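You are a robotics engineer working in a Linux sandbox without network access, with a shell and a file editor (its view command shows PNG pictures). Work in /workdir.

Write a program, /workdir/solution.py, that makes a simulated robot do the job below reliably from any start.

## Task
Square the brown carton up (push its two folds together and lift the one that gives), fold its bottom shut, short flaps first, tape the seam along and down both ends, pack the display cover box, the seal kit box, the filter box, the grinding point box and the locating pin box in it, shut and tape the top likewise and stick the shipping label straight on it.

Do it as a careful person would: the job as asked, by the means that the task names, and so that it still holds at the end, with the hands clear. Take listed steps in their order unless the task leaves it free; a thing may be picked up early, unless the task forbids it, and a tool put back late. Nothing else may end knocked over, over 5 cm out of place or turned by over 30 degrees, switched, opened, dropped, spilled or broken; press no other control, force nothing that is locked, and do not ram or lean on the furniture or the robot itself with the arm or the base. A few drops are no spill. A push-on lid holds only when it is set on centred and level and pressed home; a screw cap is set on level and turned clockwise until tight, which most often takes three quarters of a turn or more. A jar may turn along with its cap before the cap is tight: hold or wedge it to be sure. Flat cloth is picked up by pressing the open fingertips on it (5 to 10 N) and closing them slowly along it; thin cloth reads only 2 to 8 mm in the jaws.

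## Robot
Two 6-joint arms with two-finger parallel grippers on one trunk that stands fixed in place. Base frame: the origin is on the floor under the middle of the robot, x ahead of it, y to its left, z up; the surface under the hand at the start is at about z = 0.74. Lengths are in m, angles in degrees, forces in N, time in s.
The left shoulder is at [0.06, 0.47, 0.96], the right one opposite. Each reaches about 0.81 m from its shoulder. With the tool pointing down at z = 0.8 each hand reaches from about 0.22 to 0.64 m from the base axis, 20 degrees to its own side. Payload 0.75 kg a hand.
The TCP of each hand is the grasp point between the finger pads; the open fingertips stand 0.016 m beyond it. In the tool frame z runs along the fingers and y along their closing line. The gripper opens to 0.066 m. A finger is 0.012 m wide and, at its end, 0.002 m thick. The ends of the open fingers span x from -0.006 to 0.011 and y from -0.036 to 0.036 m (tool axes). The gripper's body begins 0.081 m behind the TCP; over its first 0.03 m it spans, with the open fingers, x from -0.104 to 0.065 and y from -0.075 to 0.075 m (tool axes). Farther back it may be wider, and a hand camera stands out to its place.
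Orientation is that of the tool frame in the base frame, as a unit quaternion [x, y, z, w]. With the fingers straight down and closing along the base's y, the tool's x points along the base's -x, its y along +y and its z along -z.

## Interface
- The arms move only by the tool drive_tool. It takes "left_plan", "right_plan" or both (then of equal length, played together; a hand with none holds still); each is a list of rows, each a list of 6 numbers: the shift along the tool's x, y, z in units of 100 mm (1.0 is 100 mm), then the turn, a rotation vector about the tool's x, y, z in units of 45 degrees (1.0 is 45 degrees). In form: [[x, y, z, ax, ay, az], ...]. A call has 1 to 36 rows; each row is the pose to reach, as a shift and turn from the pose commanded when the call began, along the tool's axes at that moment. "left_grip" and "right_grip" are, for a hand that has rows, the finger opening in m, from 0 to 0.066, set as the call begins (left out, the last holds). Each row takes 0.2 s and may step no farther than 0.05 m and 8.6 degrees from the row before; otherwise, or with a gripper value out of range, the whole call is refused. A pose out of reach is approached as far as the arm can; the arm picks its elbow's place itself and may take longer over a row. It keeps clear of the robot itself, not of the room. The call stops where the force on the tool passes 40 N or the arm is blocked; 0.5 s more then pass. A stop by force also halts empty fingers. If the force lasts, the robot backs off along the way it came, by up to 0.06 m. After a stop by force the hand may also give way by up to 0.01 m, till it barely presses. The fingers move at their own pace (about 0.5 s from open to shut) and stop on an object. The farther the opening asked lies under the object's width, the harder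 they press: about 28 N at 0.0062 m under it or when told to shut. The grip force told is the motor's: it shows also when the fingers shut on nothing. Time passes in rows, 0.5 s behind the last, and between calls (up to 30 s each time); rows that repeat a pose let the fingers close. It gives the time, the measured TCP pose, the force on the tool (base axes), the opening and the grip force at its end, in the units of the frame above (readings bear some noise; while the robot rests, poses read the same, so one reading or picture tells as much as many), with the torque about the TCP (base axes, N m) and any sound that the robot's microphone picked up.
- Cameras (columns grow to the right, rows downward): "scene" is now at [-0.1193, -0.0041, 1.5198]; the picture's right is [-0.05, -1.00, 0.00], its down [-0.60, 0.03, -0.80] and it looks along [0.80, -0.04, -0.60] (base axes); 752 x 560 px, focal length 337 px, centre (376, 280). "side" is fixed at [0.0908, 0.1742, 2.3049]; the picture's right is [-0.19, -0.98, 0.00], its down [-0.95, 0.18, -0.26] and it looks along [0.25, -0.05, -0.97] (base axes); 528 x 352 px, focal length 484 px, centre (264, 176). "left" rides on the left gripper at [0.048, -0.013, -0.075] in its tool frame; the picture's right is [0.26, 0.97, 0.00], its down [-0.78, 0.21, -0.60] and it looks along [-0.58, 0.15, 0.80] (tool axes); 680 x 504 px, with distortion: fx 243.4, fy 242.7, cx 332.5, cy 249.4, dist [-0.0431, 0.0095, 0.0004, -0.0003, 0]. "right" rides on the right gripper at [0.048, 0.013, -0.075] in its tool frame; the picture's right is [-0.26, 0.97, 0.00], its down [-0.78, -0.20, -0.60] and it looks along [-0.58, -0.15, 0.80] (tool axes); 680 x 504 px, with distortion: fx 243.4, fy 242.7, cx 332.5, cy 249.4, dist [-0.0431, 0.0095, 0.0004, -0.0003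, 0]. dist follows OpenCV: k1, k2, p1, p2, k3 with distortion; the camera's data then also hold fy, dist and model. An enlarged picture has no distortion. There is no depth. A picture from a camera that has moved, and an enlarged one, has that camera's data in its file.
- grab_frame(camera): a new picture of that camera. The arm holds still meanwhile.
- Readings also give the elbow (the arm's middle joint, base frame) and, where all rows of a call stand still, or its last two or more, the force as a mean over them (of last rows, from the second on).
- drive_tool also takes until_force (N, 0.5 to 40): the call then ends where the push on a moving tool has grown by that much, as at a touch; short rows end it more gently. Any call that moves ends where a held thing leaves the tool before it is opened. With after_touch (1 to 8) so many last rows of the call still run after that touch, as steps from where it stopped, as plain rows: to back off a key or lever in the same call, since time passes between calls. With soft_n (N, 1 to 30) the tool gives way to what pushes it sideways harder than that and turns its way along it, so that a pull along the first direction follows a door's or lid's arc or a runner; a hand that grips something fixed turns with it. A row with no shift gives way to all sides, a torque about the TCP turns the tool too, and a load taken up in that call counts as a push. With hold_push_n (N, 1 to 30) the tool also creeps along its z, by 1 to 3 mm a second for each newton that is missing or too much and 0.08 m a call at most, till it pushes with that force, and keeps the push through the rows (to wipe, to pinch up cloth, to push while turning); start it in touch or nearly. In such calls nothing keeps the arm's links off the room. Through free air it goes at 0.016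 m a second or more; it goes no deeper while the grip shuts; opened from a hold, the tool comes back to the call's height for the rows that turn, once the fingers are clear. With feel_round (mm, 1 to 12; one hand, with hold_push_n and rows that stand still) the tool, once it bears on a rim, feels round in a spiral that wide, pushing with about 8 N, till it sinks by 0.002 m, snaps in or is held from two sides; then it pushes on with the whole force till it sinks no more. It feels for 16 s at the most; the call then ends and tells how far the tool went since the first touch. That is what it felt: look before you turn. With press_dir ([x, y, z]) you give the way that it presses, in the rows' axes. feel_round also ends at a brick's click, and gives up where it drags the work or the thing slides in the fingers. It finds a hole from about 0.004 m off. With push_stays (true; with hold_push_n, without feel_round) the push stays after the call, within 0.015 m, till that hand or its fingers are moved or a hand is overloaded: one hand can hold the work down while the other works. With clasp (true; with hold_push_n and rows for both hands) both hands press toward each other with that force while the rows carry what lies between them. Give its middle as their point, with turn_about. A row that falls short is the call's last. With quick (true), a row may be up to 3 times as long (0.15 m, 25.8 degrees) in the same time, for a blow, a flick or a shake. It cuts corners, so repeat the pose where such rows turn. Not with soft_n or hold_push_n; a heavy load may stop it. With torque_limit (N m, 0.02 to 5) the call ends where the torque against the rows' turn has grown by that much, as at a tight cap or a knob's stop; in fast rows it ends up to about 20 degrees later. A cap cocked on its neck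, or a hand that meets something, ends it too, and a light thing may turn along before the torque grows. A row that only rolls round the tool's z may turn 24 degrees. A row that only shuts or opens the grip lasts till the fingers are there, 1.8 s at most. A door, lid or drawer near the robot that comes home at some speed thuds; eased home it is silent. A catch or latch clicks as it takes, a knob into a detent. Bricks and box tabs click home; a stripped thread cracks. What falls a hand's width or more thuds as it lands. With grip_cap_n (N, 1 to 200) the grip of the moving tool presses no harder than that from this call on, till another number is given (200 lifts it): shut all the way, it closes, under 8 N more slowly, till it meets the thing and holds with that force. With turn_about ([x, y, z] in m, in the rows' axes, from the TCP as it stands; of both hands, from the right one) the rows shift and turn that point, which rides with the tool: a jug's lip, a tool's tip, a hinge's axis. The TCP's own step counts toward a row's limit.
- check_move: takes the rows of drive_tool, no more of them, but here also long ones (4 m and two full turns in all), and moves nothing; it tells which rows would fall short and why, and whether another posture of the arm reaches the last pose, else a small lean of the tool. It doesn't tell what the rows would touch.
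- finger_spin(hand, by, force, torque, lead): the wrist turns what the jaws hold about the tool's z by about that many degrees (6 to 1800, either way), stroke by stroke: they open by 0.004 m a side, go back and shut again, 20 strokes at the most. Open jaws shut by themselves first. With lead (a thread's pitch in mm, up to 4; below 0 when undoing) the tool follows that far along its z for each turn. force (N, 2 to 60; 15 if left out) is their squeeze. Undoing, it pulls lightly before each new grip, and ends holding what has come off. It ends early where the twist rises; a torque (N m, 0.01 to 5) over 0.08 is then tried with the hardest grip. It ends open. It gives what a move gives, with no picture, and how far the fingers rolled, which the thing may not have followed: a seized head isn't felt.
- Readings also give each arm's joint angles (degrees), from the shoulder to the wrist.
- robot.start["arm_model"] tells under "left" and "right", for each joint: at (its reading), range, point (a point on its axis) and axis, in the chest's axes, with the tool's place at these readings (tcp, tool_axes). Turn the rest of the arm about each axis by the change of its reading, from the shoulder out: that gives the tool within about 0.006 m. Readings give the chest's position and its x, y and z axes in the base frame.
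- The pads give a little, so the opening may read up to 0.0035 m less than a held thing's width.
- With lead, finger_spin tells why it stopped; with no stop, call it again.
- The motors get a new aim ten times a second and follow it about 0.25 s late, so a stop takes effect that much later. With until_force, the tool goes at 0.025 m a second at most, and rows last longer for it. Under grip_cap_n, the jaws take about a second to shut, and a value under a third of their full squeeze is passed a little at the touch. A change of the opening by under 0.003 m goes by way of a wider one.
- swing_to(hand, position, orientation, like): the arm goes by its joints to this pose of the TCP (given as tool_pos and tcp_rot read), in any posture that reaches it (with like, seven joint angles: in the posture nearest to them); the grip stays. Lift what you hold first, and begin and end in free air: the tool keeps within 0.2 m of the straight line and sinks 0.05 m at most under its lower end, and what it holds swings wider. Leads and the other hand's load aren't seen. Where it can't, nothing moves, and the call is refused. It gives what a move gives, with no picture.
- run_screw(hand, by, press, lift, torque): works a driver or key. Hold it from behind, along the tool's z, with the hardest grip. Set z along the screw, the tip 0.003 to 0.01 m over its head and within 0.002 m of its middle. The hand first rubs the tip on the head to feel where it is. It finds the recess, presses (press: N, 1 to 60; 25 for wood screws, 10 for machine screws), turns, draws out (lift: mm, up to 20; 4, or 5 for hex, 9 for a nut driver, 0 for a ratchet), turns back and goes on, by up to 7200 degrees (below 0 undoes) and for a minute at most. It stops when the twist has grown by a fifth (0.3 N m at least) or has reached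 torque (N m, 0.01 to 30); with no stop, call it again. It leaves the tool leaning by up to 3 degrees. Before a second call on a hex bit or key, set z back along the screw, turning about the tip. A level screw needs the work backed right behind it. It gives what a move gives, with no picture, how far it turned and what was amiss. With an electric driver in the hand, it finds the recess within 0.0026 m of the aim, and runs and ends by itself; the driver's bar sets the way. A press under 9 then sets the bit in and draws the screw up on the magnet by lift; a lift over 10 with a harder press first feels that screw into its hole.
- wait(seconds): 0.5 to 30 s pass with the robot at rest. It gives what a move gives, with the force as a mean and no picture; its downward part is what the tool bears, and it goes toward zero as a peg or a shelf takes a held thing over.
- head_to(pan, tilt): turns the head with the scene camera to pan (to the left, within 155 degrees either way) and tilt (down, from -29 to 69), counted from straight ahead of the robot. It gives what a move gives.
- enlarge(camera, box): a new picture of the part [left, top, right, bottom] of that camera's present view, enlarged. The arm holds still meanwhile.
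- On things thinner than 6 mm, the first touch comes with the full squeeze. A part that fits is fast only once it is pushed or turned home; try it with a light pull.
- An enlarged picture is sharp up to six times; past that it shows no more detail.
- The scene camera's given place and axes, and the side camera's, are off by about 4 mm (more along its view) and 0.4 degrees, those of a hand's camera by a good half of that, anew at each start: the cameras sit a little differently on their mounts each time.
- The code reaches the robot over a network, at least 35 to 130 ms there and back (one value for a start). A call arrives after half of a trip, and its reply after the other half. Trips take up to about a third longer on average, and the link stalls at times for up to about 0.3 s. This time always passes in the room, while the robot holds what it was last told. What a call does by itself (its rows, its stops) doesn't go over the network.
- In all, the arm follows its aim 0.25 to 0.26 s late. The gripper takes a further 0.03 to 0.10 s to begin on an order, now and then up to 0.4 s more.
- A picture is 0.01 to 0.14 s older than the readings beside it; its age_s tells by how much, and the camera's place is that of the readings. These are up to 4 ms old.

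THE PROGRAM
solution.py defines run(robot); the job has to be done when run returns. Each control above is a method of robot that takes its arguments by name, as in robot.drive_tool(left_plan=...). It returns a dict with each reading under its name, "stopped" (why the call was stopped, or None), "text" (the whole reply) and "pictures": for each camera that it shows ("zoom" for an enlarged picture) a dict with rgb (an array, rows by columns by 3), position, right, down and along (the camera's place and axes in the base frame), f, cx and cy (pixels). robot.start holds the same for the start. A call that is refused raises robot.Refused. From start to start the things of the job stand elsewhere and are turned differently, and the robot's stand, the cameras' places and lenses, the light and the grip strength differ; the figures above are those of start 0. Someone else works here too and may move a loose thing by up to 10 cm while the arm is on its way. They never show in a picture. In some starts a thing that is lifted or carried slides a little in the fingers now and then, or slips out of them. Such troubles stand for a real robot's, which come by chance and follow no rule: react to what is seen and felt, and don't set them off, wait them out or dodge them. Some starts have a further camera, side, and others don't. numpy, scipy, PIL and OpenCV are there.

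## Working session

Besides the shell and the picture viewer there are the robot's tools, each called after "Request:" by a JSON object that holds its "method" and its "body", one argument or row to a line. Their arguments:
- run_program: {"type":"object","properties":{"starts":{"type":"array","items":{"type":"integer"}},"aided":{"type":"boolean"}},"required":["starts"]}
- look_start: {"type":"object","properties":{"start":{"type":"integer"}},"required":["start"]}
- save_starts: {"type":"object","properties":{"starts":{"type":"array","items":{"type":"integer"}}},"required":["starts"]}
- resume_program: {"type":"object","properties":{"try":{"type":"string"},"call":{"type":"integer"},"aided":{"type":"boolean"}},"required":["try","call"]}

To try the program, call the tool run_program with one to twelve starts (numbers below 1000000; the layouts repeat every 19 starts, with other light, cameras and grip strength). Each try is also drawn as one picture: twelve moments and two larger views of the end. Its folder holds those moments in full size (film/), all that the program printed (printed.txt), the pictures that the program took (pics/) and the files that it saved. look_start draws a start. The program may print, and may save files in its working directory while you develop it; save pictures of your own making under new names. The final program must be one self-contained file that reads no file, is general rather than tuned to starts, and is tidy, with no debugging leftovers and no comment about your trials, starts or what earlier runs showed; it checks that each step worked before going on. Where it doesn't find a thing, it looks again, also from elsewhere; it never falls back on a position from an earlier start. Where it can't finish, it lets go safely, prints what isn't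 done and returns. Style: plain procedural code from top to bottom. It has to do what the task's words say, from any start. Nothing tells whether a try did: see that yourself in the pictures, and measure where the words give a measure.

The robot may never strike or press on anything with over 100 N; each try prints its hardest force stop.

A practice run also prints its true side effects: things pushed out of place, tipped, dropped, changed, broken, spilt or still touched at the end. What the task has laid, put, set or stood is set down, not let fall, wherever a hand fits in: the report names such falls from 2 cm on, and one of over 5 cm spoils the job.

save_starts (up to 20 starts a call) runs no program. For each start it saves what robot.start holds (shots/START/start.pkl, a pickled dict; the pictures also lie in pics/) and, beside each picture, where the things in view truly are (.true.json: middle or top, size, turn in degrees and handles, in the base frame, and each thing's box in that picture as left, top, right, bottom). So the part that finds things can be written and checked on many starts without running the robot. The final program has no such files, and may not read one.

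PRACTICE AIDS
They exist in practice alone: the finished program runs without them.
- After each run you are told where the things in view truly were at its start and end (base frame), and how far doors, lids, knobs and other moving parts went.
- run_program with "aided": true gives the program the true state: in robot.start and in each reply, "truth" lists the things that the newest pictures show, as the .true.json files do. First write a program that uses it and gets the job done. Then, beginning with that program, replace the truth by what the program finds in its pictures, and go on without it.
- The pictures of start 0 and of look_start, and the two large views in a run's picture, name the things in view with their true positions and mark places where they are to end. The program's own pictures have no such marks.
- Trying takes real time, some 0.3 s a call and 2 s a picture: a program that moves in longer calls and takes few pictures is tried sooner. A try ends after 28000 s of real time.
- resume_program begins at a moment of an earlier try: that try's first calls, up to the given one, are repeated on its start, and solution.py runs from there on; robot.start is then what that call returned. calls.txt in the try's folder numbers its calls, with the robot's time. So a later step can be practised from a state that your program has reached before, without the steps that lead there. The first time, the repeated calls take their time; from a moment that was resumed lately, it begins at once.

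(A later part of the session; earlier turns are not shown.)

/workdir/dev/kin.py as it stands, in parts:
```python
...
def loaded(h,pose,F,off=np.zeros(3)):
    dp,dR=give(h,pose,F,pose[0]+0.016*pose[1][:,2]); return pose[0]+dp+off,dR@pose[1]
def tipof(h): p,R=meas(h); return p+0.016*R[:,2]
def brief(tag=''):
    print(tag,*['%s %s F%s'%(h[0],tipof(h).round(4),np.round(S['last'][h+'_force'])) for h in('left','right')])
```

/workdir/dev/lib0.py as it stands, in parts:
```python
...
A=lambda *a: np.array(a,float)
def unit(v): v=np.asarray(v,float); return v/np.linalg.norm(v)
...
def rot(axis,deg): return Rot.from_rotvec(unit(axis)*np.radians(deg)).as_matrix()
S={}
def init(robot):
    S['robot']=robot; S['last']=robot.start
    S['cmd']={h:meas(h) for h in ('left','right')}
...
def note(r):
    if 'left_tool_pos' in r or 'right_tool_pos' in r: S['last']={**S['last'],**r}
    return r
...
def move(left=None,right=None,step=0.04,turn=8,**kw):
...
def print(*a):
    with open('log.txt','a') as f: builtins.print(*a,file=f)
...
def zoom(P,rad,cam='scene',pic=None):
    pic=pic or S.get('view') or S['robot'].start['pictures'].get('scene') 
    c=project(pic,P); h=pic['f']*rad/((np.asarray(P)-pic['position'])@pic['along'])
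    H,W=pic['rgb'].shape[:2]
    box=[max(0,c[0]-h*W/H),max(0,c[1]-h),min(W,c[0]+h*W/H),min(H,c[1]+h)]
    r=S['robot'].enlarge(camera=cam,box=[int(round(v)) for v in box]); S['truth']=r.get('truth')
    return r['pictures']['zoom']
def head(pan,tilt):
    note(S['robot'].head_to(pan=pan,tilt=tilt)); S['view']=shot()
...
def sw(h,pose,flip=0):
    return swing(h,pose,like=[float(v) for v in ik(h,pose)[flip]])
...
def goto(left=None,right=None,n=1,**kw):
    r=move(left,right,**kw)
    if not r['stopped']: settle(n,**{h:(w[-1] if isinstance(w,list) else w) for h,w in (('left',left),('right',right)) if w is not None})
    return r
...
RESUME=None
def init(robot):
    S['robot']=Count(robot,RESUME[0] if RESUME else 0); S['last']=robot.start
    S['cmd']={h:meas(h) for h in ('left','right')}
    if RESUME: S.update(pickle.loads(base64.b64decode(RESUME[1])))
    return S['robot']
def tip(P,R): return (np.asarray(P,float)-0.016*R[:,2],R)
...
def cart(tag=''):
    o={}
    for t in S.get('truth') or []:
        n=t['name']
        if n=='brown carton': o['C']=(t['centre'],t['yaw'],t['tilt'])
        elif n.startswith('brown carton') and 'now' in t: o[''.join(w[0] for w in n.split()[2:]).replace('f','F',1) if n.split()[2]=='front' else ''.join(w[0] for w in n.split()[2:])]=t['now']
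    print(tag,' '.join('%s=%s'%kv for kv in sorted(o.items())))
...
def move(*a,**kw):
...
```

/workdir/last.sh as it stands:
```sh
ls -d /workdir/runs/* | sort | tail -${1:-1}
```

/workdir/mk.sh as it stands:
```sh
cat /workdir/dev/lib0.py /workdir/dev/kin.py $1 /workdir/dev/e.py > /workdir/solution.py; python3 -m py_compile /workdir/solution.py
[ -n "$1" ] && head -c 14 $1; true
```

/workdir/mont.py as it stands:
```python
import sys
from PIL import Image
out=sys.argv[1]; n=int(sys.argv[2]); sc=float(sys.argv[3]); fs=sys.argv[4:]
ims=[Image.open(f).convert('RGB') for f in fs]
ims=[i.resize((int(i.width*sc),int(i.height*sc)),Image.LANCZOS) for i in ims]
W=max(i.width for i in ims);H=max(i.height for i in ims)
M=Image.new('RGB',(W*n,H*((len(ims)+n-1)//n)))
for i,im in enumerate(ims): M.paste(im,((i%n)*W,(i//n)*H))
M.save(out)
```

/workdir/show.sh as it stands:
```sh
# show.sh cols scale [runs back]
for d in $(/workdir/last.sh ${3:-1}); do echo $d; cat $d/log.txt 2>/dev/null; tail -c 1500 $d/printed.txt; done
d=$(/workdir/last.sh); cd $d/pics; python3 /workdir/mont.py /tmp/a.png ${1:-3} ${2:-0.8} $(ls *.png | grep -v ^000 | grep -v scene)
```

View /tmp/a.png

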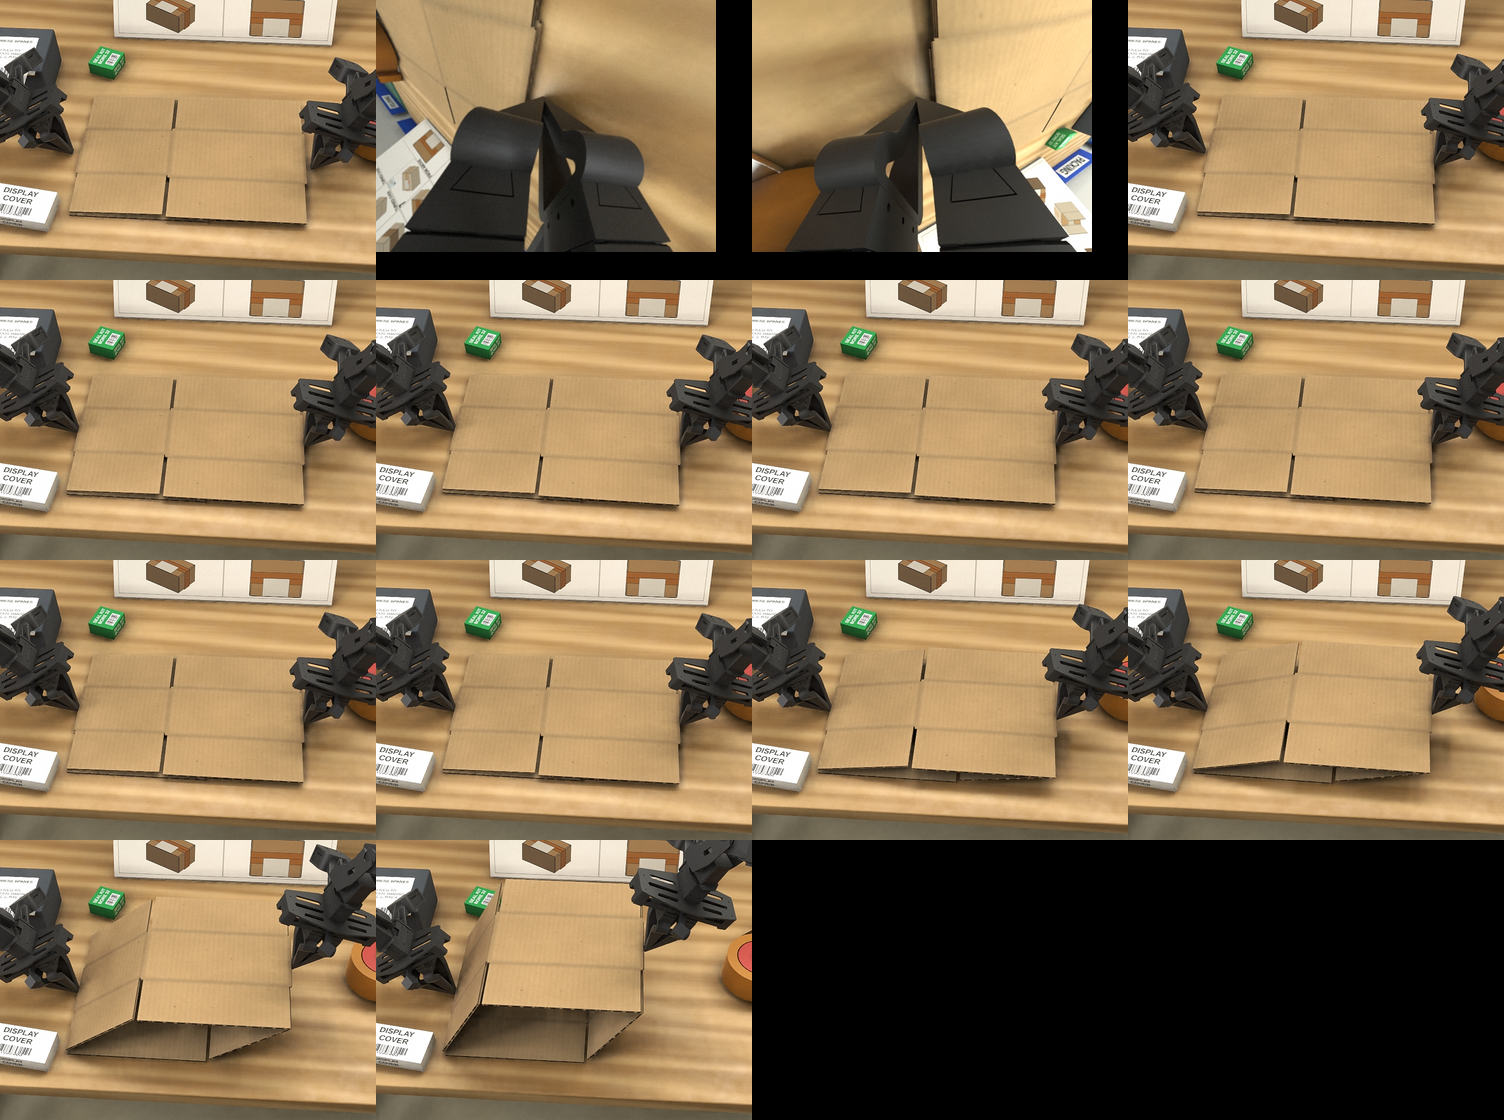

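```bash
cd /workdir; cat runs/017_start2/calls.txt | tail -5; cat > dev/e.py <<'E'
def run(robot):
    robot=init(robot)
    x=0.465; C=A(x,0.05,0.8)
    RR=rot(X,25)@D; RL=rot(X,-35)@D
    off={h:np.zeros(3) for h in ('left','right')}
    P={'left':A(x,0.237,0.742),'right':A(x,-0.067,0.875)}; R={'left':RL,'right':RR}
    def go(F,n=2,tag=''):
        u=unit(P['left']-P['right'])
        for i in range(n):
            r=move(**{h:loaded(h,tip(P[h],R[h]),F*u*(1 if h=='right' else -1),off[h]) for h in P},step=0.01)
            for h in P: off[h]+=(P[h]-tipof(h))*A(0.5,0,0.5)
        brief('%s F%d'%(tag,F)); zoom(C,0.22); cart()
    arc=lambda a,r=0.148:A(x,0.015-r*np.cos(np.radians(a))-0.004,0.7435+r*np.sin(np.radians(a))-0.003)
    R['left']=rot(X,-48)@D; R['right']=rot(X,45)@D
    go(8,1,60)
    for top in (60,90,102):
        for a in (60,75,90,102):
            if a<=top: P['right']=arc(a); go(5,1,a)
        for a in (top-15,top-30,top-50): P['right']=arc(a); go(0,1,a)
        note(robot.wait(seconds=10)); zoom(C,0.22); cart()
E
./mk.sh
```

```text
39 31.6 s enlarge
40 33.7 s drive_tool
41 33.8 s enlarge
42 35.7 s drive_tool
43 35.7 s enlarge
```

```bash
cd /workdir; cat >> dev/lib0.py <<'E'
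def _state():
    st={k:S[k] for k in S if k not in('robot','view','truth')}
    st['last']={k:v for k,v in S['last'].items() if k not in('pictures','truth','text','arm_model')}
    v=S.get('view')
    if v is not None: st['view']={**v,'rgb':np.zeros(v['rgb'].shape[:2]+(0,))}
    with open('states.txt','a') as f: f.write('RESUME=(%d,%r)\n'%(S['robot'].n,base64.b64encode(pickle.dumps(st)).decode()))
class Count:
    def __init__(s,r,n): s._r=r; s.n=n; s.start=r.start; s.Refused=r.Refused
    def __getattr__(s,k):
        f=getattr(s._r,k)
        def g(**kw):
            _state(); r=f(**kw); s.n+=1; return r
        return g
def mark(name): _state(); print('MARK',name,S['robot'].n)
E
cat > mk.sh <<'E'
# mk.sh [run call]
if [ -n "$1" ]; then grep -m1 "^RESUME=($2," /workdir/runs/$1*/states.txt > /tmp/res.txt || echo NO STATE; else : > /tmp/res.txt; fi
cat /workdir/dev/lib0.py /workdir/dev/kin.py /tmp/res.txt /workdir/dev/e.py > /workdir/solution.py; python3 -m py_compile /workdir/solution.py
E
cat > dev/e.py <<'E'
def run(robot):
    robot=init(robot)
    x=0.465
    RR=rot(X,25)@D; RL=rot(X,-35)@D
    sw('right',tip([x,-0.15,0.88],RR)); sw('left',tip([x,0.25,0.88],RL)); head(3,55)
    move(left=S['cmd']['left'],right=S['cmd']['right'],left_grip=0,right_grip=0)
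    goto(right=tip([x,-0.148,0.76],RR),left=tip([x,0.246,0.76],RL),n=2); brief('over')
    C=A(x,0.05,0.8)
    off={h:np.zeros(3) for h in ('left','right')}
    P={'left':A(x,0.237,0.742),'right':A(x,-0.137,0.749)}; R={'left':RL,'right':RR}
    def go(F,n=2,tag='',see=True):
        u=unit(P['left']-P['right'])
        for i in range(n):
            r=move(**{h:loaded(h,tip(P[h],R[h]),F*u*(1 if h=='right' else -1),off[h]) for h in P},step=0.01)
            for h in P: off[h]+=(P[h]-tipof(h))*A(0.5,0,0.5)
        brief('%s F%d'%(tag,F))
        if see: zoom(C,0.22); cart()
    go(0,3,see=False); go(6,see=False); go(12,see=False); mark('pinch')
    arc=lambda a,r=0.148:A(x,0.015-r*np.cos(np.radians(a))-0.004,0.7435+r*np.sin(np.radians(a)))
    for a in (6,12,20): P['right']=arc(a); go(12,1,a)
    R['left']=rot(X,-48)@D; R['right']=rot(X,45)@D
    P['right']=arc(40);go(8,1,40,False)
    for top in (60,90,102):
        for a in (60,75,90,102):
            if a<=top: P['right']=arc(a); go(5,1,a,a==top)
        mark(top)
        for a in (top-15,top-30,top-50): P['right']=arc(a); go(0,1,a)
        note(robot.wait(seconds=10)); zoom(C,0.22); cart()
    mark('end')
E
./mk.sh
```

```text
(no output)
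```

Request:
{"method": "run_program", "body": {
  "starts": [2],
  "aided": true
}}

```text
start 2: the program ran to its end; ended at 80 s after 57 calls; force stops 0; side effects: pk label is still touched; picture: runs/018_start2/film.png
truly, at the start (base frame, m): brown carton middle [0.465, 0.125, 0.742], turned -90.0 degrees; display cover box middle [0.344, 0.31, 0.752], turned -98.0 degrees; brown carton inside top [0.42, 0.125, 0.818], turned -90.0 degrees; seal kit box middle [0.67, 0.221, 0.752], turned -18.0 degrees; filter box middle [0.489, 0.428, 0.758], turned -147.0 degrees; grinding point box middle [0.357, 0.568, 0.751], turned 152.0 degrees; locating pin box middle [0.484, -0.443, 0.754], turned -180.0 degrees; shipping label middle [0.6, 0.37, 0.815], turned -90.0 degrees; brown carton back bottom flap middle [0.376, -0.025, 0.751], turned to 0.0 degrees (shut 90.0, open 0.0); brown carton back wall middle [0.465, -0.025, 0.751], turned to 178.0 degrees (shut 90.0, open 0.0); brown carton front bottom flap middle [0.376, 0.125, 0.742], turned to 0.0 degrees (shut 90.0, open 0.0); brown carton left bottom flap middle [0.38, 0.16, 0.748], turned to 0.0 degrees (shut 90.0, open 0.0); brown carton left wall middle [0.465, 0.16, 0.748], turned to 2.0 degrees (shut 90.0, open 0.0); brown carton back top flap middle [0.554, -0.025, 0.751], turned to 0.0 degrees (shut 90.0, open 0.0); label feeder middle [0.626, 0.37, 0.777], turned -90.0 degrees; brown carton front top flap middle [0.554, 0.125, 0.742], turned to 0.0 degrees (shut 90.0, open 0.0)
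truly, at the end (base frame, m): brown carton middle [0.469, 0.132, 0.742], turned -93.0 degrees; display cover box middle [0.344, 0.31, 0.752], turned -98.0 degrees; brown carton inside top [0.424, 0.134, 0.818], turned -93.0 degrees; seal kit box middle [0.67, 0.221, 0.752], turned -18.0 degrees; filter box middle [0.489, 0.428, 0.758], turned -147.0 degrees; grinding point box middle [0.357, 0.568, 0.751], turned 152.0 degrees; locating pin box middle [0.484, -0.443, 0.754], turned -180.0 degrees; shipping label middle [0.6, 0.37, 0.816], turned -90.0 degrees; brown carton left wall middle [0.47, 0.167, 0.748], turned to 2.0 degrees (shut 90.0, open 0.0); brown carton left bottom flap middle [0.385, 0.171, 0.748], turned to -0.2 degrees (shut 90.0, open 0.0); brown carton left top flap middle [0.555, 0.163, 0.748], turned to 0.1 degrees (shut 90.0, open 0.0); brown carton right wall middle [0.461, -0.053, 0.744], turned to 2.0 degrees (shut 90.0, open 0.0); brown carton back wall middle [0.462, -0.018, 0.751], turned to 178.0 degrees (shut 90.0, open 0.0); brown carton front bottom flap middle [0.38, 0.136, 0.742], turned to 0.3 degrees (shut 90.0, open 0.0); brown carton right bottom flap middle [0.376, -0.049, 0.744], turned to -0.1 degrees (shut 90.0, open 0.0); brown carton front top flap middle [0.558, 0.128, 0.742], turned to 0.0 degrees (shut 90.0, open 0.0)
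truly, parts that move: brown carton back bottom flap turns from 90 (shut) to 0 (open) degrees: 0 at the start, 0 to 0.3 on the way, 0.3 at the end; brown carton back wall turns from 90 (shut) to 0 (open) degrees: 178 at the start, 178 to 178 on the way, 178 at the end; brown carton front bottom flap turns from 90 (shut) to 0 (open) degrees: 0 at the start, 0 to 0.5 on the way, 0.3 at the end; brown carton left bottom flap turns from 90 (shut) to 0 (open) degrees: 0 at the start, -0.2 to 0 on the way, -0.2 at the end; brown carton left wall turns from 90 (shut) to 0 (open) degrees: 2 at the start, 2 to 2.1 on the way, 2 at the end; brown carton back top flap turns from 90 (shut) to 0 (open) degrees: 0 at the start, 0 to 0.3 on the way, 0.3 at the end; brown carton front top flap turns from 90 (shut) to 0 (open) degrees: 0 at the start, -0.1 to 0 on the way, 0 at the end; brown carton left top flap turns from 90 (shut) to 0 (open) degrees: 0 at the start, 0 to 0.1 on the way, 0.1 at the end
```

```bash
cd /workdir; ./show.sh 5 0.4 | sed 's/ [a-zA-Z]*f=-*0.0//g'
```

```text
/workdir/runs/018_start2
over l [0.4632 0.2461 0.7556] F[-0.  1. -1.] r [ 0.4638 -0.1487  0.7564] F[-4. -1.  1.]
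 F0 l [0.4625 0.2416 0.7396] F[-9.  4.  7.] r [ 0.4627 -0.1436  0.745 ] F[-6. -4.  4.]
 F6 l [0.4634 0.2362 0.74  ] F[-6.  7.  2.] r [ 0.4612 -0.1356  0.7466] F[-4. -7.  3.]
 F12 l [0.4655 0.2362 0.7406] F[-6. 13.  1.] r [ 0.4644 -0.1358  0.7484] F[ -7. -14.   1.]
MARK pinch 15
6 F12 l [0.4651 0.236  0.7407] F[-3. 11.  1.] r [ 0.4621 -0.1361  0.7492] F[ -1. -10.  -2.]
 C=([0.467, 0.128, 0.743], -90.0, 0) bw=178.0 lw=2.0
12 F12 l [0.465  0.2357 0.7408] F[-4. 11. -1.] r [ 0.4632 -0.1353  0.7641] F[ -0. -10.  -4.]
 C=([0.467, 0.128, 0.747], -90.0, 3) bw=178.0 lw=2.0
20 F12 l [0.4648 0.2352 0.7415] F[-4. 11. -2.] r [ 0.4668 -0.1329  0.7878] F[  0. -10.  -4.]
 C=([0.469, 0.128, 0.754], -89.0, 6) bw=178.0 lw=2.0
40 F8 l [0.4736 0.2427 0.7464] F[-1. 10.  3.] r [ 0.479  -0.1165  0.8393] F[  6. -10.   0.]
60 F5 l [0.4734 0.2477 0.7448] F[ 5. 10.  4.] r [ 0.493  -0.1025  0.8699] F[ -0. -19.   3.]
 C=([0.482, 0.147, 0.78], -87.0, 19) bw=178.0 lbf=-0.1 lw=2.0 rw=2.0
MARK 60 24
45 F0 l [0.4735 0.2462 0.7466] F[9. 3. 4.] r [ 0.4624 -0.1094  0.8513] F[ 7. -2. -2.]
 C=([0.473, 0.143, 0.775], -92.0, 16) bw=178.0 lbf=-0.1 lw=2.0 rw=2.0
30 F0 l [0.4714 0.244  0.7479] F[9. 2. 7.] r [ 0.4529 -0.1169  0.8332] F[-0.  0.  2.]
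 C=([0.469, 0.139, 0.759], -93.0, 9) bw=178.0 lbf=-0.1 lw=2.0 rw=2.0
10 F0 l [0.4695 0.2438 0.747 ] F[10.  2.  9.] r [ 0.4582 -0.1312  0.7846] F[-5.  0. 10.]
 C=([0.469, 0.138, 0.742], -93.0, 0) Fbf=0.4 Ftf=-0.1 bw=178.0 ltf=0.1 lw=2.0 rbf=-0.1
 C=([0.469, 0.138, 0.742], -93.0, 0) Fbf=0.4 Ftf=-0.1 bw=178.0 ltf=0.1 lw=2.0 rbf=-0.1
60 F5 l [0.4692 0.2421 0.7472] F[ 6.  6. 10.] r [ 0.4512 -0.0591  0.8517] F[ 1.  0. -3.]
75 F5 l [0.469  0.2417 0.7472] F[ 6.  5. 11.] r [ 0.4604 -0.0233  0.8879] F[-6. -5.  1.]
90 F5 l [0.4686 0.2408 0.7471] F[ 8.  5. 12.] r [0.4623 0.0146 0.8897] F[-6. -6.  0.]
 C=([0.469, 0.135, 0.742], -93.0, 0) Fbf=0.4 bbf=0.3 btf=0.3 bw=178.0 ltf=0.1 lw=2.0
MARK 90 36
75 F0 l [0.4684 0.2405 0.747 ] F[ 9.  0. 16.] r [ 0.4725 -0.0283  0.8784] F[ 8.  5. -2.]
 C=([0.469, 0.135, 0.742], -93.0, 0) Fbf=0.4 bbf=0.3 btf=0.3 bw=178.0 lbf=-0.1 ltf=0.1 lw=2.0
60 F0 l [0.4682 0.2404 0.7469] F[10.  2. 19.] r [ 0.4684 -0.0641  0.8701] F[ 7.  5. -3.]
 C=([0.469, 0.135, 0.742], -93.0, 0) Fbf=0.4 btf=0.3 bw=178.0 lbf=-0.1 ltf=0.1 lw=2.0 rbf=-0.1
40 F0 l [0.4682 0.2404 0.747 ] F[ 9.  3. 22.] r [ 0.4653 -0.103   0.8399] F[ 7.  4. -2.]
 C=([0.469, 0.135, 0.742], -93.0, 0) Fbf=0.4 btf=0.3 bw=178.0 lbf=-0.1 ltf=0.1 lw=2.0 rbf=-0.1
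 C=([0.469, 0.135, 0.742], -93.0, 0) Fbf=0.3 btf=0.3 bw=178.0 lbf=-0.1 ltf=0.1 lw=2.0 rbf=-0.1
60 F5 l [0.468 0.24  0.747] F[ 4.  8. 23.] r [ 0.4573 -0.0583  0.8722] F[-2. -1. -2.]
75 F5 l [0.4682 0.2398 0.747 ] F[ 3.  7. 24.] r [ 0.462  -0.0228  0.8916] F[-6. -5.  0.]
90 F5 l [0.468  0.2393 0.747 ] F[ 7.  7. 24.] r [0.4627 0.0151 0.8924] F[-7. -6. -0.]
102 F5 l [0.4681 0.2389 0.747 ] F[ 6.  7. 27.] r [0.4647 0.044  0.8865] F[-8. -8.  0.]
 C=([0.469, 0.133, 0.742], -93.0, 0) Fbf=0.3 bbf=0.3 btf=0.3 bw=178.0 lbf=-0.1 ltf=0.1 lw=2.0
MARK 102 49
87 F0 l [0.4681 0.2388 0.747 ] F[ 4.  5. 35.] r [0.4742 0.0016 0.8831] F[ 9.  7. -1.]
 C=([0.469, 0.133, 0.742], -93.0, 0) Fbf=0.3 bbf=0.3 btf=0.3 bw=178.0 lbf=-0.1 ltf=0.1 lw=2.1
72 F0 l [0.468  0.2389 0.7469] F[ 4.  5. 34.] r [ 0.4691 -0.0359  0.8828] F[ 7.  6. -2.]
 C=([0.469, 0.133, 0.742], -93.0, 0) Fbf=0.3 bbf=0.3 btf=0.3 bw=178.0 lbf=-0.2 ltf=0.1 lw=2.1
52 F0 l [0.468  0.2386 0.747 ] F[ 4.  5. 38.] r [ 0.4662 -0.0806  0.8621] F[ 7.  4. -2.]
 C=([0.469, 0.133, 0.742], -93.0, 0) Fbf=0.3 btf=0.3 bw=178.0 lbf=-0.2 ltf=0.1 lw=2.1 rbf=-0.1
 C=([0.469, 0.132, 0.742], -93.0, 0) Fbf=0.3 bbf=0.3 bw=178.0 lbf=-0.2 ltf=0.1 lw=2.0 rbf=-0.1
MARK end 57
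```

View /tmp/a.png

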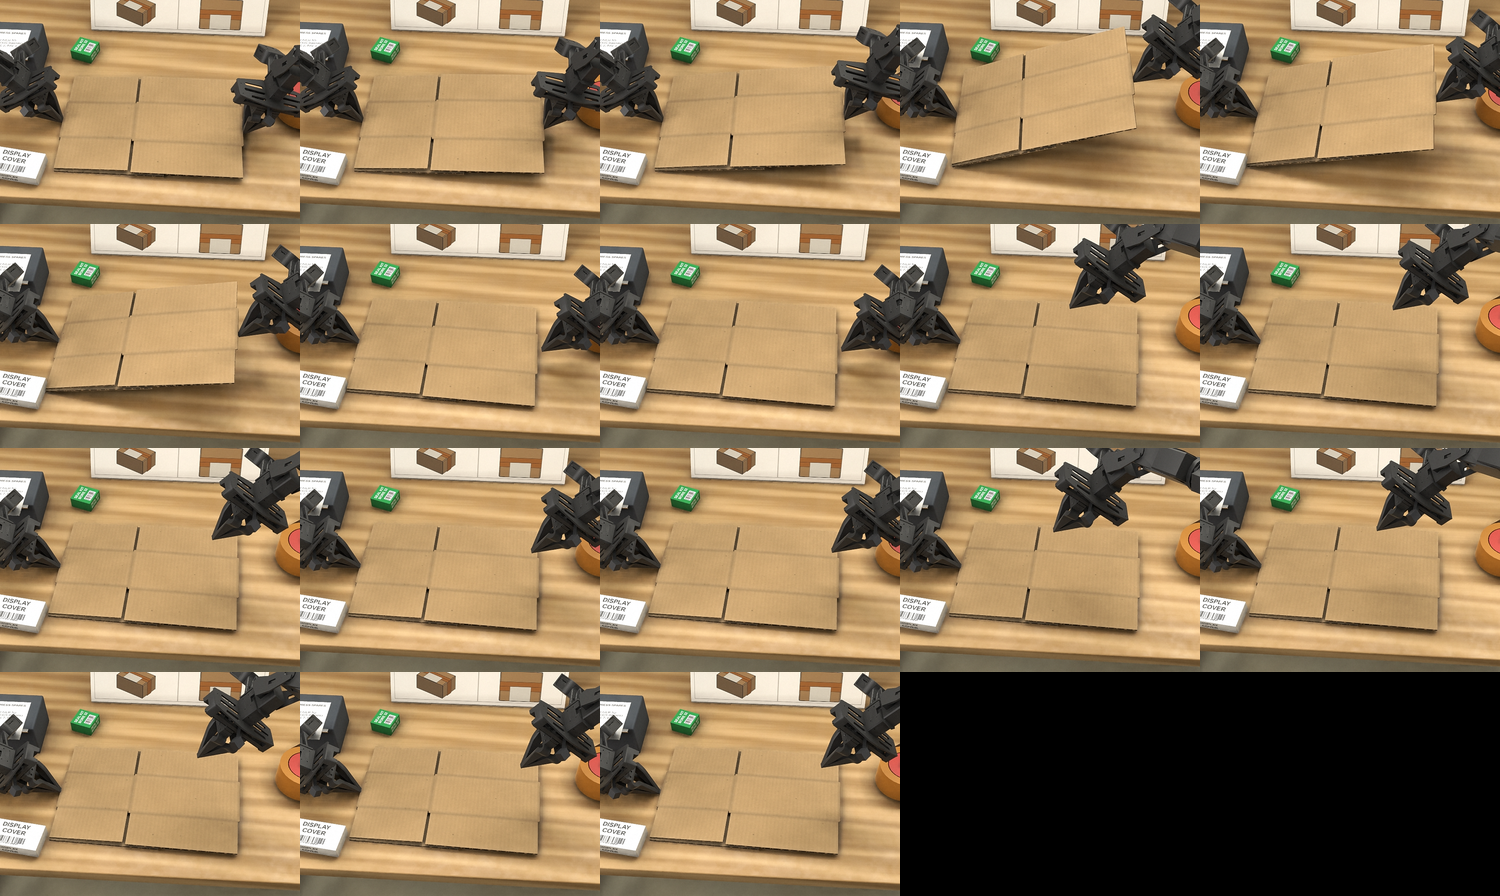

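```bash
cd /workdir; cat > dev/e.py <<'E'
def run(robot):
    robot=init(robot)
    x=0.465
    RR=rot(X,25)@D; RL=rot(X,-35)@D
    C=A(x,0.05,0.8)
    off={'left':A(0,0,0.003),'right':A(0,0,0.004)}
    P={'left':A(x,0.237,0.742),'right':A(x,-0.137,0.749)}; R={'left':RL,'right':RR}
    def go(F,n=2,tag='',see=True):
        u=unit(P['left']-P['right'])
        for i in range(n):
            r=move(**{h:loaded(h,tip(P[h],R[h]),F*u*(1 if h=='right' else -1),off[h]) for h in P},step=0.01)
            for h in P: off[h]+=(P[h]-tipof(h))*A(0.5,0,0.5)
        brief('%s F%d'%(tag,F))
        if see: zoom(C,0.22); cart()
    go(22,see=False); mark('pinch')
    arc=lambda a,r=0.148:A(x,0.015-r*np.cos(np.radians(a))-0.004,0.7435+r*np.sin(np.radians(a)))
    for a in (6,12,20): P['right']=arc(a); go(22,1,a,a>15)
    R['left']=rot(Z,25)@rot(X,-46)@D; R['right']=rot(X,45)@D
    P['right']=arc(40);go(8,1,40,False)
    for top in (60,90,102):
        for a in (60,75,90,102):
            if a<=top: P['right']=arc(a); go(3,1,a,a==top)
        mark(top)
        for a in (top-15,top-30,top-50): P['right']=arc(a); go(0,1,a)
        note(robot.wait(seconds=10)); zoom(C,0.22); cart()
    mark('end')
E
./mk.sh 018 15
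cat > show.sh <<'E'
# show.sh cols scale [runs back]
for d in $(/workdir/last.sh ${3:-1}); do echo $d; cat $d/log.txt 2>/dev/null | sed 's/ [a-zA-Z]*f=-*0\.[0-9]//g'; tail -c 1500 $d/printed.txt; done
d=$(/workdir/last.sh); cd $d/pics; python3 /workdir/mont.py /tmp/a.png ${1:-3} ${2:-0.8} $(ls *.png | grep -v ^000 | grep -v scene)
E
```

```text
(no output)
```

Request:
{"method": "resume_program", "body": {
  "try": "018_start2",
  "call": 15,
  "aided": true
}}

```text
start 2: the program ran to its end; ended at 83 s after 42 calls; force stops 0; side effects: none; picture: runs/019_start2/film.png
truly, at the start (base frame, m): brown carton middle [0.465, 0.125, 0.742], turned -90.0 degrees; display cover box middle [0.344, 0.31, 0.752], turned -98.0 degrees; brown carton inside top [0.42, 0.125, 0.818], turned -90.0 degrees; seal kit box middle [0.67, 0.221, 0.752], turned -18.0 degrees; filter box middle [0.489, 0.428, 0.758], turned -147.0 degrees; grinding point box middle [0.357, 0.568, 0.751], turned 152.0 degrees; locating pin box middle [0.484, -0.443, 0.754], turned -180.0 degrees; shipping label middle [0.6, 0.37, 0.815], turned -90.0 degrees; brown carton back bottom flap middle [0.376, -0.025, 0.751], turned to 0.0 degrees (shut 90.0, open 0.0); brown carton back wall middle [0.465, -0.025, 0.751], turned to 178.0 degrees (shut 90.0, open 0.0); brown carton front bottom flap middle [0.376, 0.125, 0.742], turned to 0.0 degrees (shut 90.0, open 0.0); brown carton left bottom flap middle [0.38, 0.16, 0.748], turned to 0.0 degrees (shut 90.0, open 0.0); brown carton left wall middle [0.465, 0.16, 0.748], turned to 2.0 degrees (shut 90.0, open 0.0); brown carton back top flap middle [0.554, -0.025, 0.751], turned to 0.0 degrees (shut 90.0, open 0.0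); label feeder middle [0.626, 0.37, 0.777], turned -90.0 degrees; brown carton front top flap middle [0.554, 0.125, 0.742], turned to 0.0 degrees (shut 90.0, open 0.0)
truly, at the end (base frame, m): brown carton middle [0.465, 0.126, 0.742], turned -90.0 degrees; display cover box middle [0.344, 0.31, 0.752], turned -98.0 degrees; brown carton inside top [0.42, 0.126, 0.818], turned -90.0 degrees; seal kit box middle [0.67, 0.221, 0.752], turned -18.0 degrees; filter box middle [0.489, 0.428, 0.758], turned -147.0 degrees; grinding point box middle [0.357, 0.568, 0.751], turned 152.0 degrees; locating pin box middle [0.484, -0.443, 0.754], turned -180.0 degrees; shipping label middle [0.6, 0.37, 0.815], turned -90.0 degrees; brown carton left wall middle [0.465, 0.163, 0.761], turned to 11.5 degrees (shut 90.0, open 0.0); brown carton back wall middle [0.465, -0.021, 0.776], turned to 168.5 degrees (shut 90.0, open 0.0); brown carton right wall middle [0.465, -0.058, 0.757], turned to 11.5 degrees (shut 90.0, open 0.0); brown carton left bottom flap middle [0.38, 0.163, 0.761], turned to 0.0 degrees (shut 90.0, open 0.0); brown carton left top flap middle [0.55, 0.163, 0.761], turned to 0.0 degrees (shut 90.0, open 0.0); brown carton right bottom flap middle [0.38, -0.058, 0.757], turned to -0.0 degrees (shut 90.0, open 0.0); brown carton back bottom flap middle [0.376, -0.021, 0.776], turned to 0.0 degrees (shut 90.0, open 0.0); brown carton back top flap middle [0.554, -0.021, 0.776], turned to 0.0 degrees (shut 90.0, open 0.0)
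truly, parts that move: brown carton back bottom flap turns from 90 (shut) to 0 (open) degrees: 0 at the start, 0 to 0 on the way, 0 at the end; brown carton back wall turns from 90 (shut) to 0 (open) degrees: 178 at the start, 122.5 to 178 on the way, 168.5 at the end; brown carton front bottom flap turns from 90 (shut) to 0 (open) degrees: 0 at the start, 0 to 0.1 on the way, 0.1 at the end; brown carton left bottom flap turns from 90 (shut) to 0 (open) degrees: 0 at the start, 0 to 0 on the way, 0 at the end; brown carton left wall turns from 90 (shut) to 0 (open) degrees: 2 at the start, 2 to 57.5 on the way, 11.5 at the end; brown carton back top flap turns from 90 (shut) to 0 (open) degrees: 0 at the start, 0 to 0 on the way, 0 at the end; brown carton front top flap turns from 90 (shut) to 0 (open) degrees: 0 at the start, 0 to 0.1 on the way, 0.1 at the end; brown carton left top flap turns from 90 (shut) to 0 (open) degrees: 0 at the start, 0 to 0 on the way, 0 at the end
```

```bash
cd /workdir; ./show.sh 5 0.36
```

```text
/workdir/runs/019_start2
 F22 l [0.4673 0.2351 0.7413] F[ 4. 22.  6.] r [ 0.4659 -0.1364  0.7464] F[  5. -19.   6.]
MARK pinch 17
6 F22 l [0.4668 0.2347 0.7413] F[ 7. 19.  3.] r [ 0.4623 -0.1367  0.7468] F[  7. -16.  -3.]
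12 F22 l [0.4666 0.2345 0.7413] F[ 5. 18.  1.] r [ 0.4588 -0.135   0.764 ] F[  2. -18.  -3.]
20 F22 l [0.4658 0.2348 0.7416] F[ 8. 18. -1.] r [ 0.4587 -0.1296  0.7875] F[ -2. -20.  -1.]
 C=([0.466, 0.127, 0.742], -91.0, 0) bw=162.0 lw=18.0
40 F8 l [0.4608 0.236  0.7415] F[4. 6. 1.] r [ 0.4661 -0.1008  0.8424] F[ 7. -3.  0.]
60 F3 l [0.4591 0.2358 0.7414] F[1. 2. 1.] r [ 0.4669 -0.069   0.8706] F[-3. -5.  1.]
 C=([0.465, 0.128, 0.742], -89.0, 0) bw=122.5 lw=57.5 rw=57.5
MARK 60 24
45 F0 l [0.4595 0.2361 0.7414] F[-1.  0.  3.] r [ 0.4665 -0.0974  0.8478] F[ 6.  3. -2.]
 C=([0.465, 0.128, 0.744], -89.0, 1) bw=138.6 lw=41.4 rw=41.4
30 F0 l [0.4599 0.2361 0.7415] F[-7.  2.  6.] r [ 0.466  -0.1169  0.8318] F[0. 1. 2.]
 C=([0.465, 0.128, 0.742], -90.0, 0) bw=162.8 lw=17.2
10 F0 l [0.464  0.2361 0.7415] F[-6.  0.  2.] r [ 0.466  -0.1294  0.7849] F[-4. -0. 11.]
 C=([0.465, 0.128, 0.742], -90.0, 0) bw=168.3 lw=11.7
 C=([0.465, 0.128, 0.742], -90.0, 0) bw=168.3 lw=11.7
60 F3 l [0.4665 0.2353 0.7425] F[-0.  2.  0.] r [ 0.4575 -0.0643  0.8503] F[ 0. -1. -4.]
75 F3 l [0.4653 0.2347 0.7422] F[-1.  1. -0.] r [ 0.4642 -0.0268  0.8882] F[-7. -4.  1.]
90 F3 l [0.4653 0.2347 0.7422] F[-1.  1.  0.] r [0.4637 0.0113 0.8909] F[-7. -5.  0.]
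 C=([0.465, 0.127, 0.742], -90.0, 0) bw=168.5 lw=11.5
MARK 90 36
75 F0 l [0.4666 0.2354 0.7421] F[ 0. -1. -1.] r [ 0.4699 -0.0283  0.877 ] F[ 8.  6. -2.]
 C=([0.465, 0.127, 0.742], -90.0, 0) bw=168.5 lw=11.5
60 F0 l [0.4659 0.2357 0.7415] F[ 0. -1.  1.] r [ 0.4661 -0.0635  0.8704] F[ 7.  4. -3.]
 C=([0.465, 0.127, 0.742], -90.0, 0) bw=168.5 lw=11.5
40 F0 l [0.4658 0.2358 0.7413] F[ 1. -1.  2.] r [ 0.4643 -0.1029  0.84  ] F[ 6.  4. -3.]
 C=([0.465, 0.127, 0.742], -90.0, 0) bw=168.5 lw=11.5
 C=([0.465, 0.127, 0.742], -90.0, 0) bw=168.5 lw=11.5
60 F3 l [0.4643 0.2343 0.7415] F[1. 0. 0.] r [ 0.4611 -0.0618  0.8729] F[-3. -2. -2.]
75 F3 l [0.4638 0.2343 0.7415] F[ 0.  1. -0.] r [ 0.4639 -0.026   0.8918] F[-6. -4.  0.]
90 F3 l [0.4635 0.2344 0.7414] F[-2. -0.  1.] r [0.4647 0.0112 0.8924] F[-8. -6. -0.]
102 F3 l [0.4631 0.2338 0.7422] F[-3.  1.  1.] r [0.4655 0.0407 0.8868] F[-8. -6. -1.]
 C=([0.465, 0.126, 0.742], -90.0, 0) bw=168.5 lw=11.5
MARK 102 49
87 F0 l [0.4651 0.2363 0.7418] F[-1.  0.  2.] r [0.469  0.0024 0.8817] F[ 9.  6. -2.]
 C=([0.465, 0.126, 0.742], -90.0, 0) bw=168.5 lw=11.5
72 F0 l [0.4652 0.2365 0.7418] F[-1. -1.  2.] r [ 0.4669 -0.0358  0.8822] F[ 8.  6. -3.]
 C=([0.465, 0.126, 0.742], -90.0, 0) bw=168.5 lw=11.5
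52 F0 l [0.4653 0.2367 0.7417] F[-1.  0.  1.] r [ 0.4648 -0.081   0.8624] F[ 7.  4. -2.]
 C=([0.465, 0.126, 0.742], -90.0, 0) bw=168.5 lw=11.5
 C=([0.465, 0.126, 0.742], -90.0, 0) bw=168.5 lw=11.5
MARK end 57
```

View /tmp/a.png

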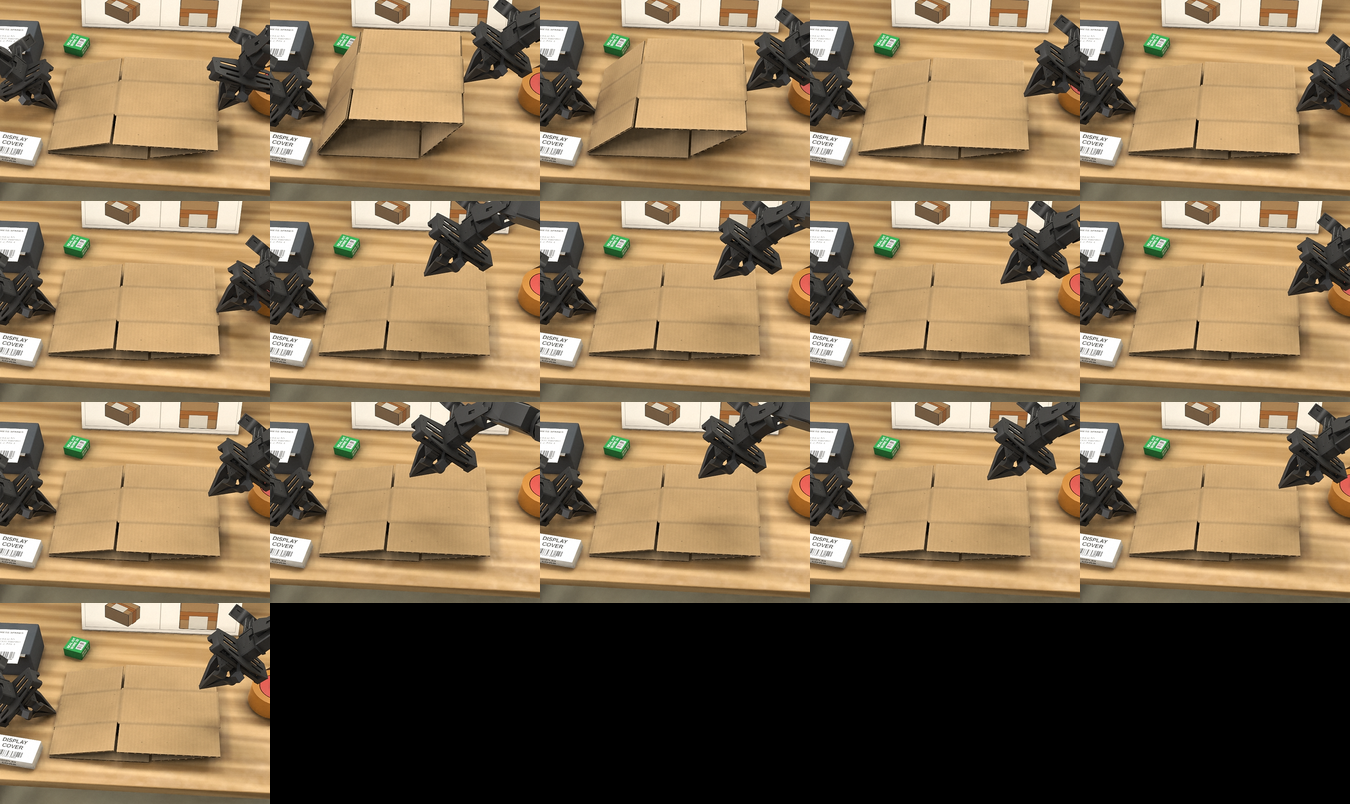

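```bash
cd /workdir; head -3 runs/019_start2/calls.txt; tail -2 runs/019_start2/calls.txt; cat > dev/e.py <<'E'
def run(robot):
    robot=init(robot)
    x=0.465
    C=A(x,0.05,0.8)
    off={'left':A(0,0,0.003),'right':A(0,0,0.004)}
    P={'left':A(x,0.237,0.742),'right':A(x,-0.137,0.749)}; R={}
    def go(F,n=2,tag='',see=True):
        u=unit(P['left']-P['right'])
        for i in range(n):
            r=move(**{h:loaded(h,tip(P[h],R[h]),F*u*(1 if h=='right' else -1),off[h]) for h in P},step=0.01)
            for h in P: off[h]+=(P[h]-tipof(h))*A(0.5,0,0.5)
        brief('%s F%d'%(tag,F))
        if see: zoom(C,0.22); cart()
    arc=lambda a,r=0.138:A(x,0.015-r*np.cos(np.radians(a))-0.004,0.7435+r*np.sin(np.radians(a)))
    R['left']=rot(Z,25)@rot(X,-46)@D; R['right']=rot(X,50)@D
    for a in (65,78): P['right']=arc(a); go(3,1,a,False)
    for top in (90,100,110):
        for a in (78,90,100,110):
            if a<=top: P['right']=arc(a); go(3,1,a,a==top)
        mark(top)
        for a in (top-12,top-24,top-36): P['right']=arc(a); go(0,1,a)
    note(robot.wait(seconds=10)); zoom(C,0.22); cart()
    mark('end')
E
./mk.sh 019 24
```

```text
1 1.8 s swing_to
2 3.3 s swing_to
3 4.4 s head_to
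56 82.5 s wait
57 82.6 s enlarge
```

Request:
{"method": "resume_program", "body": {
  "try": "019_start2",
  "call": 24,
  "aided": true
}}

```text
start 2: the program ran to its end; ended at 60 s after 34 calls; force stops 0; side effects: pk carton right is still touched; picture: runs/020_start2/film.png
truly, at the start (base frame, m): brown carton middle [0.465, 0.125, 0.742], turned -90.0 degrees; display cover box middle [0.344, 0.31, 0.752], turned -98.0 degrees; brown carton inside top [0.42, 0.125, 0.818], turned -90.0 degrees; seal kit box middle [0.67, 0.221, 0.752], turned -18.0 degrees; filter box middle [0.489, 0.428, 0.758], turned -147.0 degrees; grinding point box middle [0.357, 0.568, 0.751], turned 152.0 degrees; locating pin box middle [0.484, -0.443, 0.754], turned -180.0 degrees; shipping label middle [0.6, 0.37, 0.815], turned -90.0 degrees; brown carton back bottom flap middle [0.376, -0.025, 0.751], turned to 0.0 degrees (shut 90.0, open 0.0); brown carton back wall middle [0.465, -0.025, 0.751], turned to 178.0 degrees (shut 90.0, open 0.0); brown carton front bottom flap middle [0.376, 0.125, 0.742], turned to 0.0 degrees (shut 90.0, open 0.0); brown carton left bottom flap middle [0.38, 0.16, 0.748], turned to 0.0 degrees (shut 90.0, open 0.0); brown carton left wall middle [0.465, 0.16, 0.748], turned to 2.0 degrees (shut 90.0, open 0.0); brown carton back top flap middle [0.554, -0.025, 0.751], turned to 0.0 degrees (shut 90.0, open 0.0); label feeder middle [0.626, 0.37, 0.777], turned -90.0 degrees; brown carton front top flap middle [0.554, 0.125, 0.742], turned to 0.0 degrees (shut 90.0, open 0.0)
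truly, at the end (base frame, m): brown carton middle [0.474, 0.136, 0.78], turned -88.0 degrees; display cover box middle [0.344, 0.31, 0.752], turned -98.0 degrees; brown carton inside top [0.428, 0.161, 0.852], turned -88.0 degrees; seal kit box middle [0.67, 0.221, 0.752], turned -18.0 degrees; filter box middle [0.489, 0.428, 0.758], turned -147.0 degrees; grinding point box middle [0.357, 0.568, 0.751], turned 152.0 degrees; locating pin box middle [0.484, -0.443, 0.754], turned -180.0 degrees; shipping label middle [0.6, 0.37, 0.815], turned -90.0 degrees; brown carton right wall middle [0.479, -0.011, 0.88], turned to 34.2 degrees (shut 90.0, open 0.0); brown carton right bottom flap middle [0.394, -0.014, 0.88], turned to -0.2 degrees (shut 90.0, open 0.0); brown carton left wall middle [0.472, 0.198, 0.806], turned to 34.2 degrees (shut 90.0, open 0.0); brown carton back wall middle [0.477, 0.051, 0.906], turned to 145.8 degrees (shut 90.0, open 0.0); brown carton left bottom flap middle [0.387, 0.195, 0.806], turned to 0.0 degrees (shut 90.0, open 0.0); brown carton right top flap middle [0.564, -0.008, 0.88], turned to -0.2 degrees (shut 90.0, open 0.0); brown carton back bottom flap middle [0.388, 0.048, 0.905], turned to 0.1 degrees (shut 90.0, open 0.0); brown carton left top flap middle [0.557, 0.201, 0.806], turned to 0.0 degrees (shut 90.0, open 0.0)
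truly, parts that move: brown carton back bottom flap turns from 90 (shut) to 0 (open) degrees: 0 at the start, 0 to 0.1 on the way, 0.1 at the end; brown carton back wall turns from 90 (shut) to 0 (open) degrees: 178 at the start, 116.8 to 178 on the way, 145.8 at the end; brown carton front bottom flap turns from 90 (shut) to 0 (open) degrees: 0 at the start, 0 to 0.3 on the way, 0.3 at the end; brown carton left bottom flap turns from 90 (shut) to 0 (open) degrees: 0 at the start, 0 to 0 on the way, 0 at the end; brown carton left wall turns from 90 (shut) to 0 (open) degrees: 2 at the start, 2 to 63.2 on the way, 34.2 at the end; brown carton back top flap turns from 90 (shut) to 0 (open) degrees: 0 at the start, 0 to 0 on the way, 0 at the end; brown carton front top flap turns from 90 (shut) to 0 (open) degrees: 0 at the start, 0 to 0 on the way, 0 at the end; brown carton right wall turns from 90 (shut) to 0 (open) degrees: 2 at the start, 2 to 63.2 on the way, 34.2 at the end
```

```bash
cd /workdir; ./show.sh 5 0.36
```

```text
/workdir/runs/020_start2
65 F3 l [0.4593 0.2358 0.7414] F[-3.  4.  4.] r [ 0.4661 -0.0518  0.8648] F[ 1. -2.  3.]
78 F3 l [0.4598 0.2353 0.7415] F[-9.  5.  8.] r [ 0.4573 -0.0201  0.871 ] F[-6. -6.  1.]
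78 F3 l [0.4613 0.2347 0.7415] F[-6.  3.  4.] r [ 0.4603 -0.0179  0.8742] F[-6. -5.  1.]
90 F3 l [0.4625 0.2346 0.7414] F[-7.  3.  6.] r [0.4696 0.0038 0.8795] F[ -7. -10.   3.]
 C=([0.474, 0.134, 0.784], -86.0, 22) bw=134.2 lw=45.8 rw=45.8
MARK 90 29
78 F0 l [0.4634 0.2343 0.7414] F[-8.  2.  7.] r [ 0.464  -0.0192  0.8668] F[ 8.  5. -3.]
 C=([0.471, 0.133, 0.781], -88.0, 21) bw=145.0 lw=35.0 rw=35.0
66 F0 l [0.4638 0.2343 0.7414] F[-9.  2.  7.] r [ 0.4643 -0.0463  0.865 ] F[ 7.  4. -3.]
 C=([0.471, 0.131, 0.774], -89.0, 17) bw=146.3 lw=33.7 rw=33.7
54 F0 l [0.4643 0.2344 0.7412] F[-7.  2.  6.] r [ 0.4649 -0.0716  0.8544] F[ 7.  4. -4.]
 C=([0.47, 0.129, 0.765], -89.0, 12) bw=146.3 lw=33.7 rw=33.7
78 F3 l [0.4666 0.2343 0.7414] F[-4.  2.  3.] r [ 0.462  -0.019   0.8862] F[-6. -5.  1.]
90 F3 l [0.4672 0.2344 0.7414] F[-3.  2.  1.] r [0.4673 0.0052 0.8847] F[-6. -8.  2.]
100 F3 l [0.468  0.2355 0.7413] F[-0.  2. -0.] r [0.4703 0.0273 0.8816] F[-6. -9.  2.]
 C=([0.475, 0.14, 0.796], -88.0, 30) bw=129.0 lw=51.0 rw=51.0
MARK 100 39
88 F0 l [0.4689 0.2357 0.7414] F[ 2. -2.  2.] r [0.4624 0.0042 0.8699] F[ 8.  7. -2.]
 C=([0.474, 0.143, 0.8], -89.0, 32) bw=144.2 lw=35.8 rw=35.8
76 F0 l [0.4686 0.236  0.7414] F[ 5. -3. -1.] r [ 0.464  -0.0244  0.8726] F[ 8.  6. -3.]
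 C=([0.474, 0.134, 0.781], -89.0, 21) bw=145.3 lw=34.7 rw=34.7
64 F0 l [0.4667 0.2368 0.7414] F[ 6. -2. -1.] r [ 0.4648 -0.0514  0.8669] F[ 7.  5. -3.]
 C=([0.474, 0.133, 0.772], -89.0, 16) bw=145.8 lw=34.2 rw=34.2
78 F3 l [0.4656 0.2372 0.7415] F[ 4.  0. -4.] r [ 0.4615 -0.0186  0.8869] F[-6. -6.  1.]
90 F3 l [0.4653 0.2372 0.7415] F[ 5.  0. -4.] r [0.4669 0.0058 0.8868] F[-6. -8.  1.]
100 F3 l [0.465  0.2377 0.7414] F[ 4.  2. -4.] r [0.4716 0.0248 0.8826] F[ -7. -10.   3.]
110 F3 l [0.4648 0.2377 0.7415] F[ 4.  0. -4.] r [0.4589 0.0554 0.8717] F[-7. -8.  2.]
 C=([0.473, 0.152, 0.811], -88.0, 39) bw=138.9 lw=41.1 rw=41.1
MARK 110 50
98 F0 l [0.4641 0.2374 0.7416] F[ 4. -1. -3.] r [0.4662 0.0277 0.8679] F[ 9.  6. -2.]
 C=([0.475, 0.149, 0.806], -87.0, 36) bw=144.9 lw=35.1 rw=35.1
86 F0 l [0.4639 0.2375 0.7416] F[ 2. -2. -1.] r [0.4654 0.0001 0.8762] F[ 8.  5. -3.]
 C=([0.474, 0.145, 0.799], -88.0, 32) bw=145.3 lw=34.7 rw=34.7
74 F0 l [0.4637 0.2375 0.7416] F[ 3.  0. -1.] r [ 0.4656 -0.0282  0.8759] F[ 8.  6. -3.]
 C=([0.474, 0.136, 0.78], -88.0, 20) bw=145.8 lw=34.2 rw=34.2
 C=([0.474, 0.136, 0.78], -88.0, 20) bw=145.8 lw=34.2 rw=34.2
MARK end 58
```

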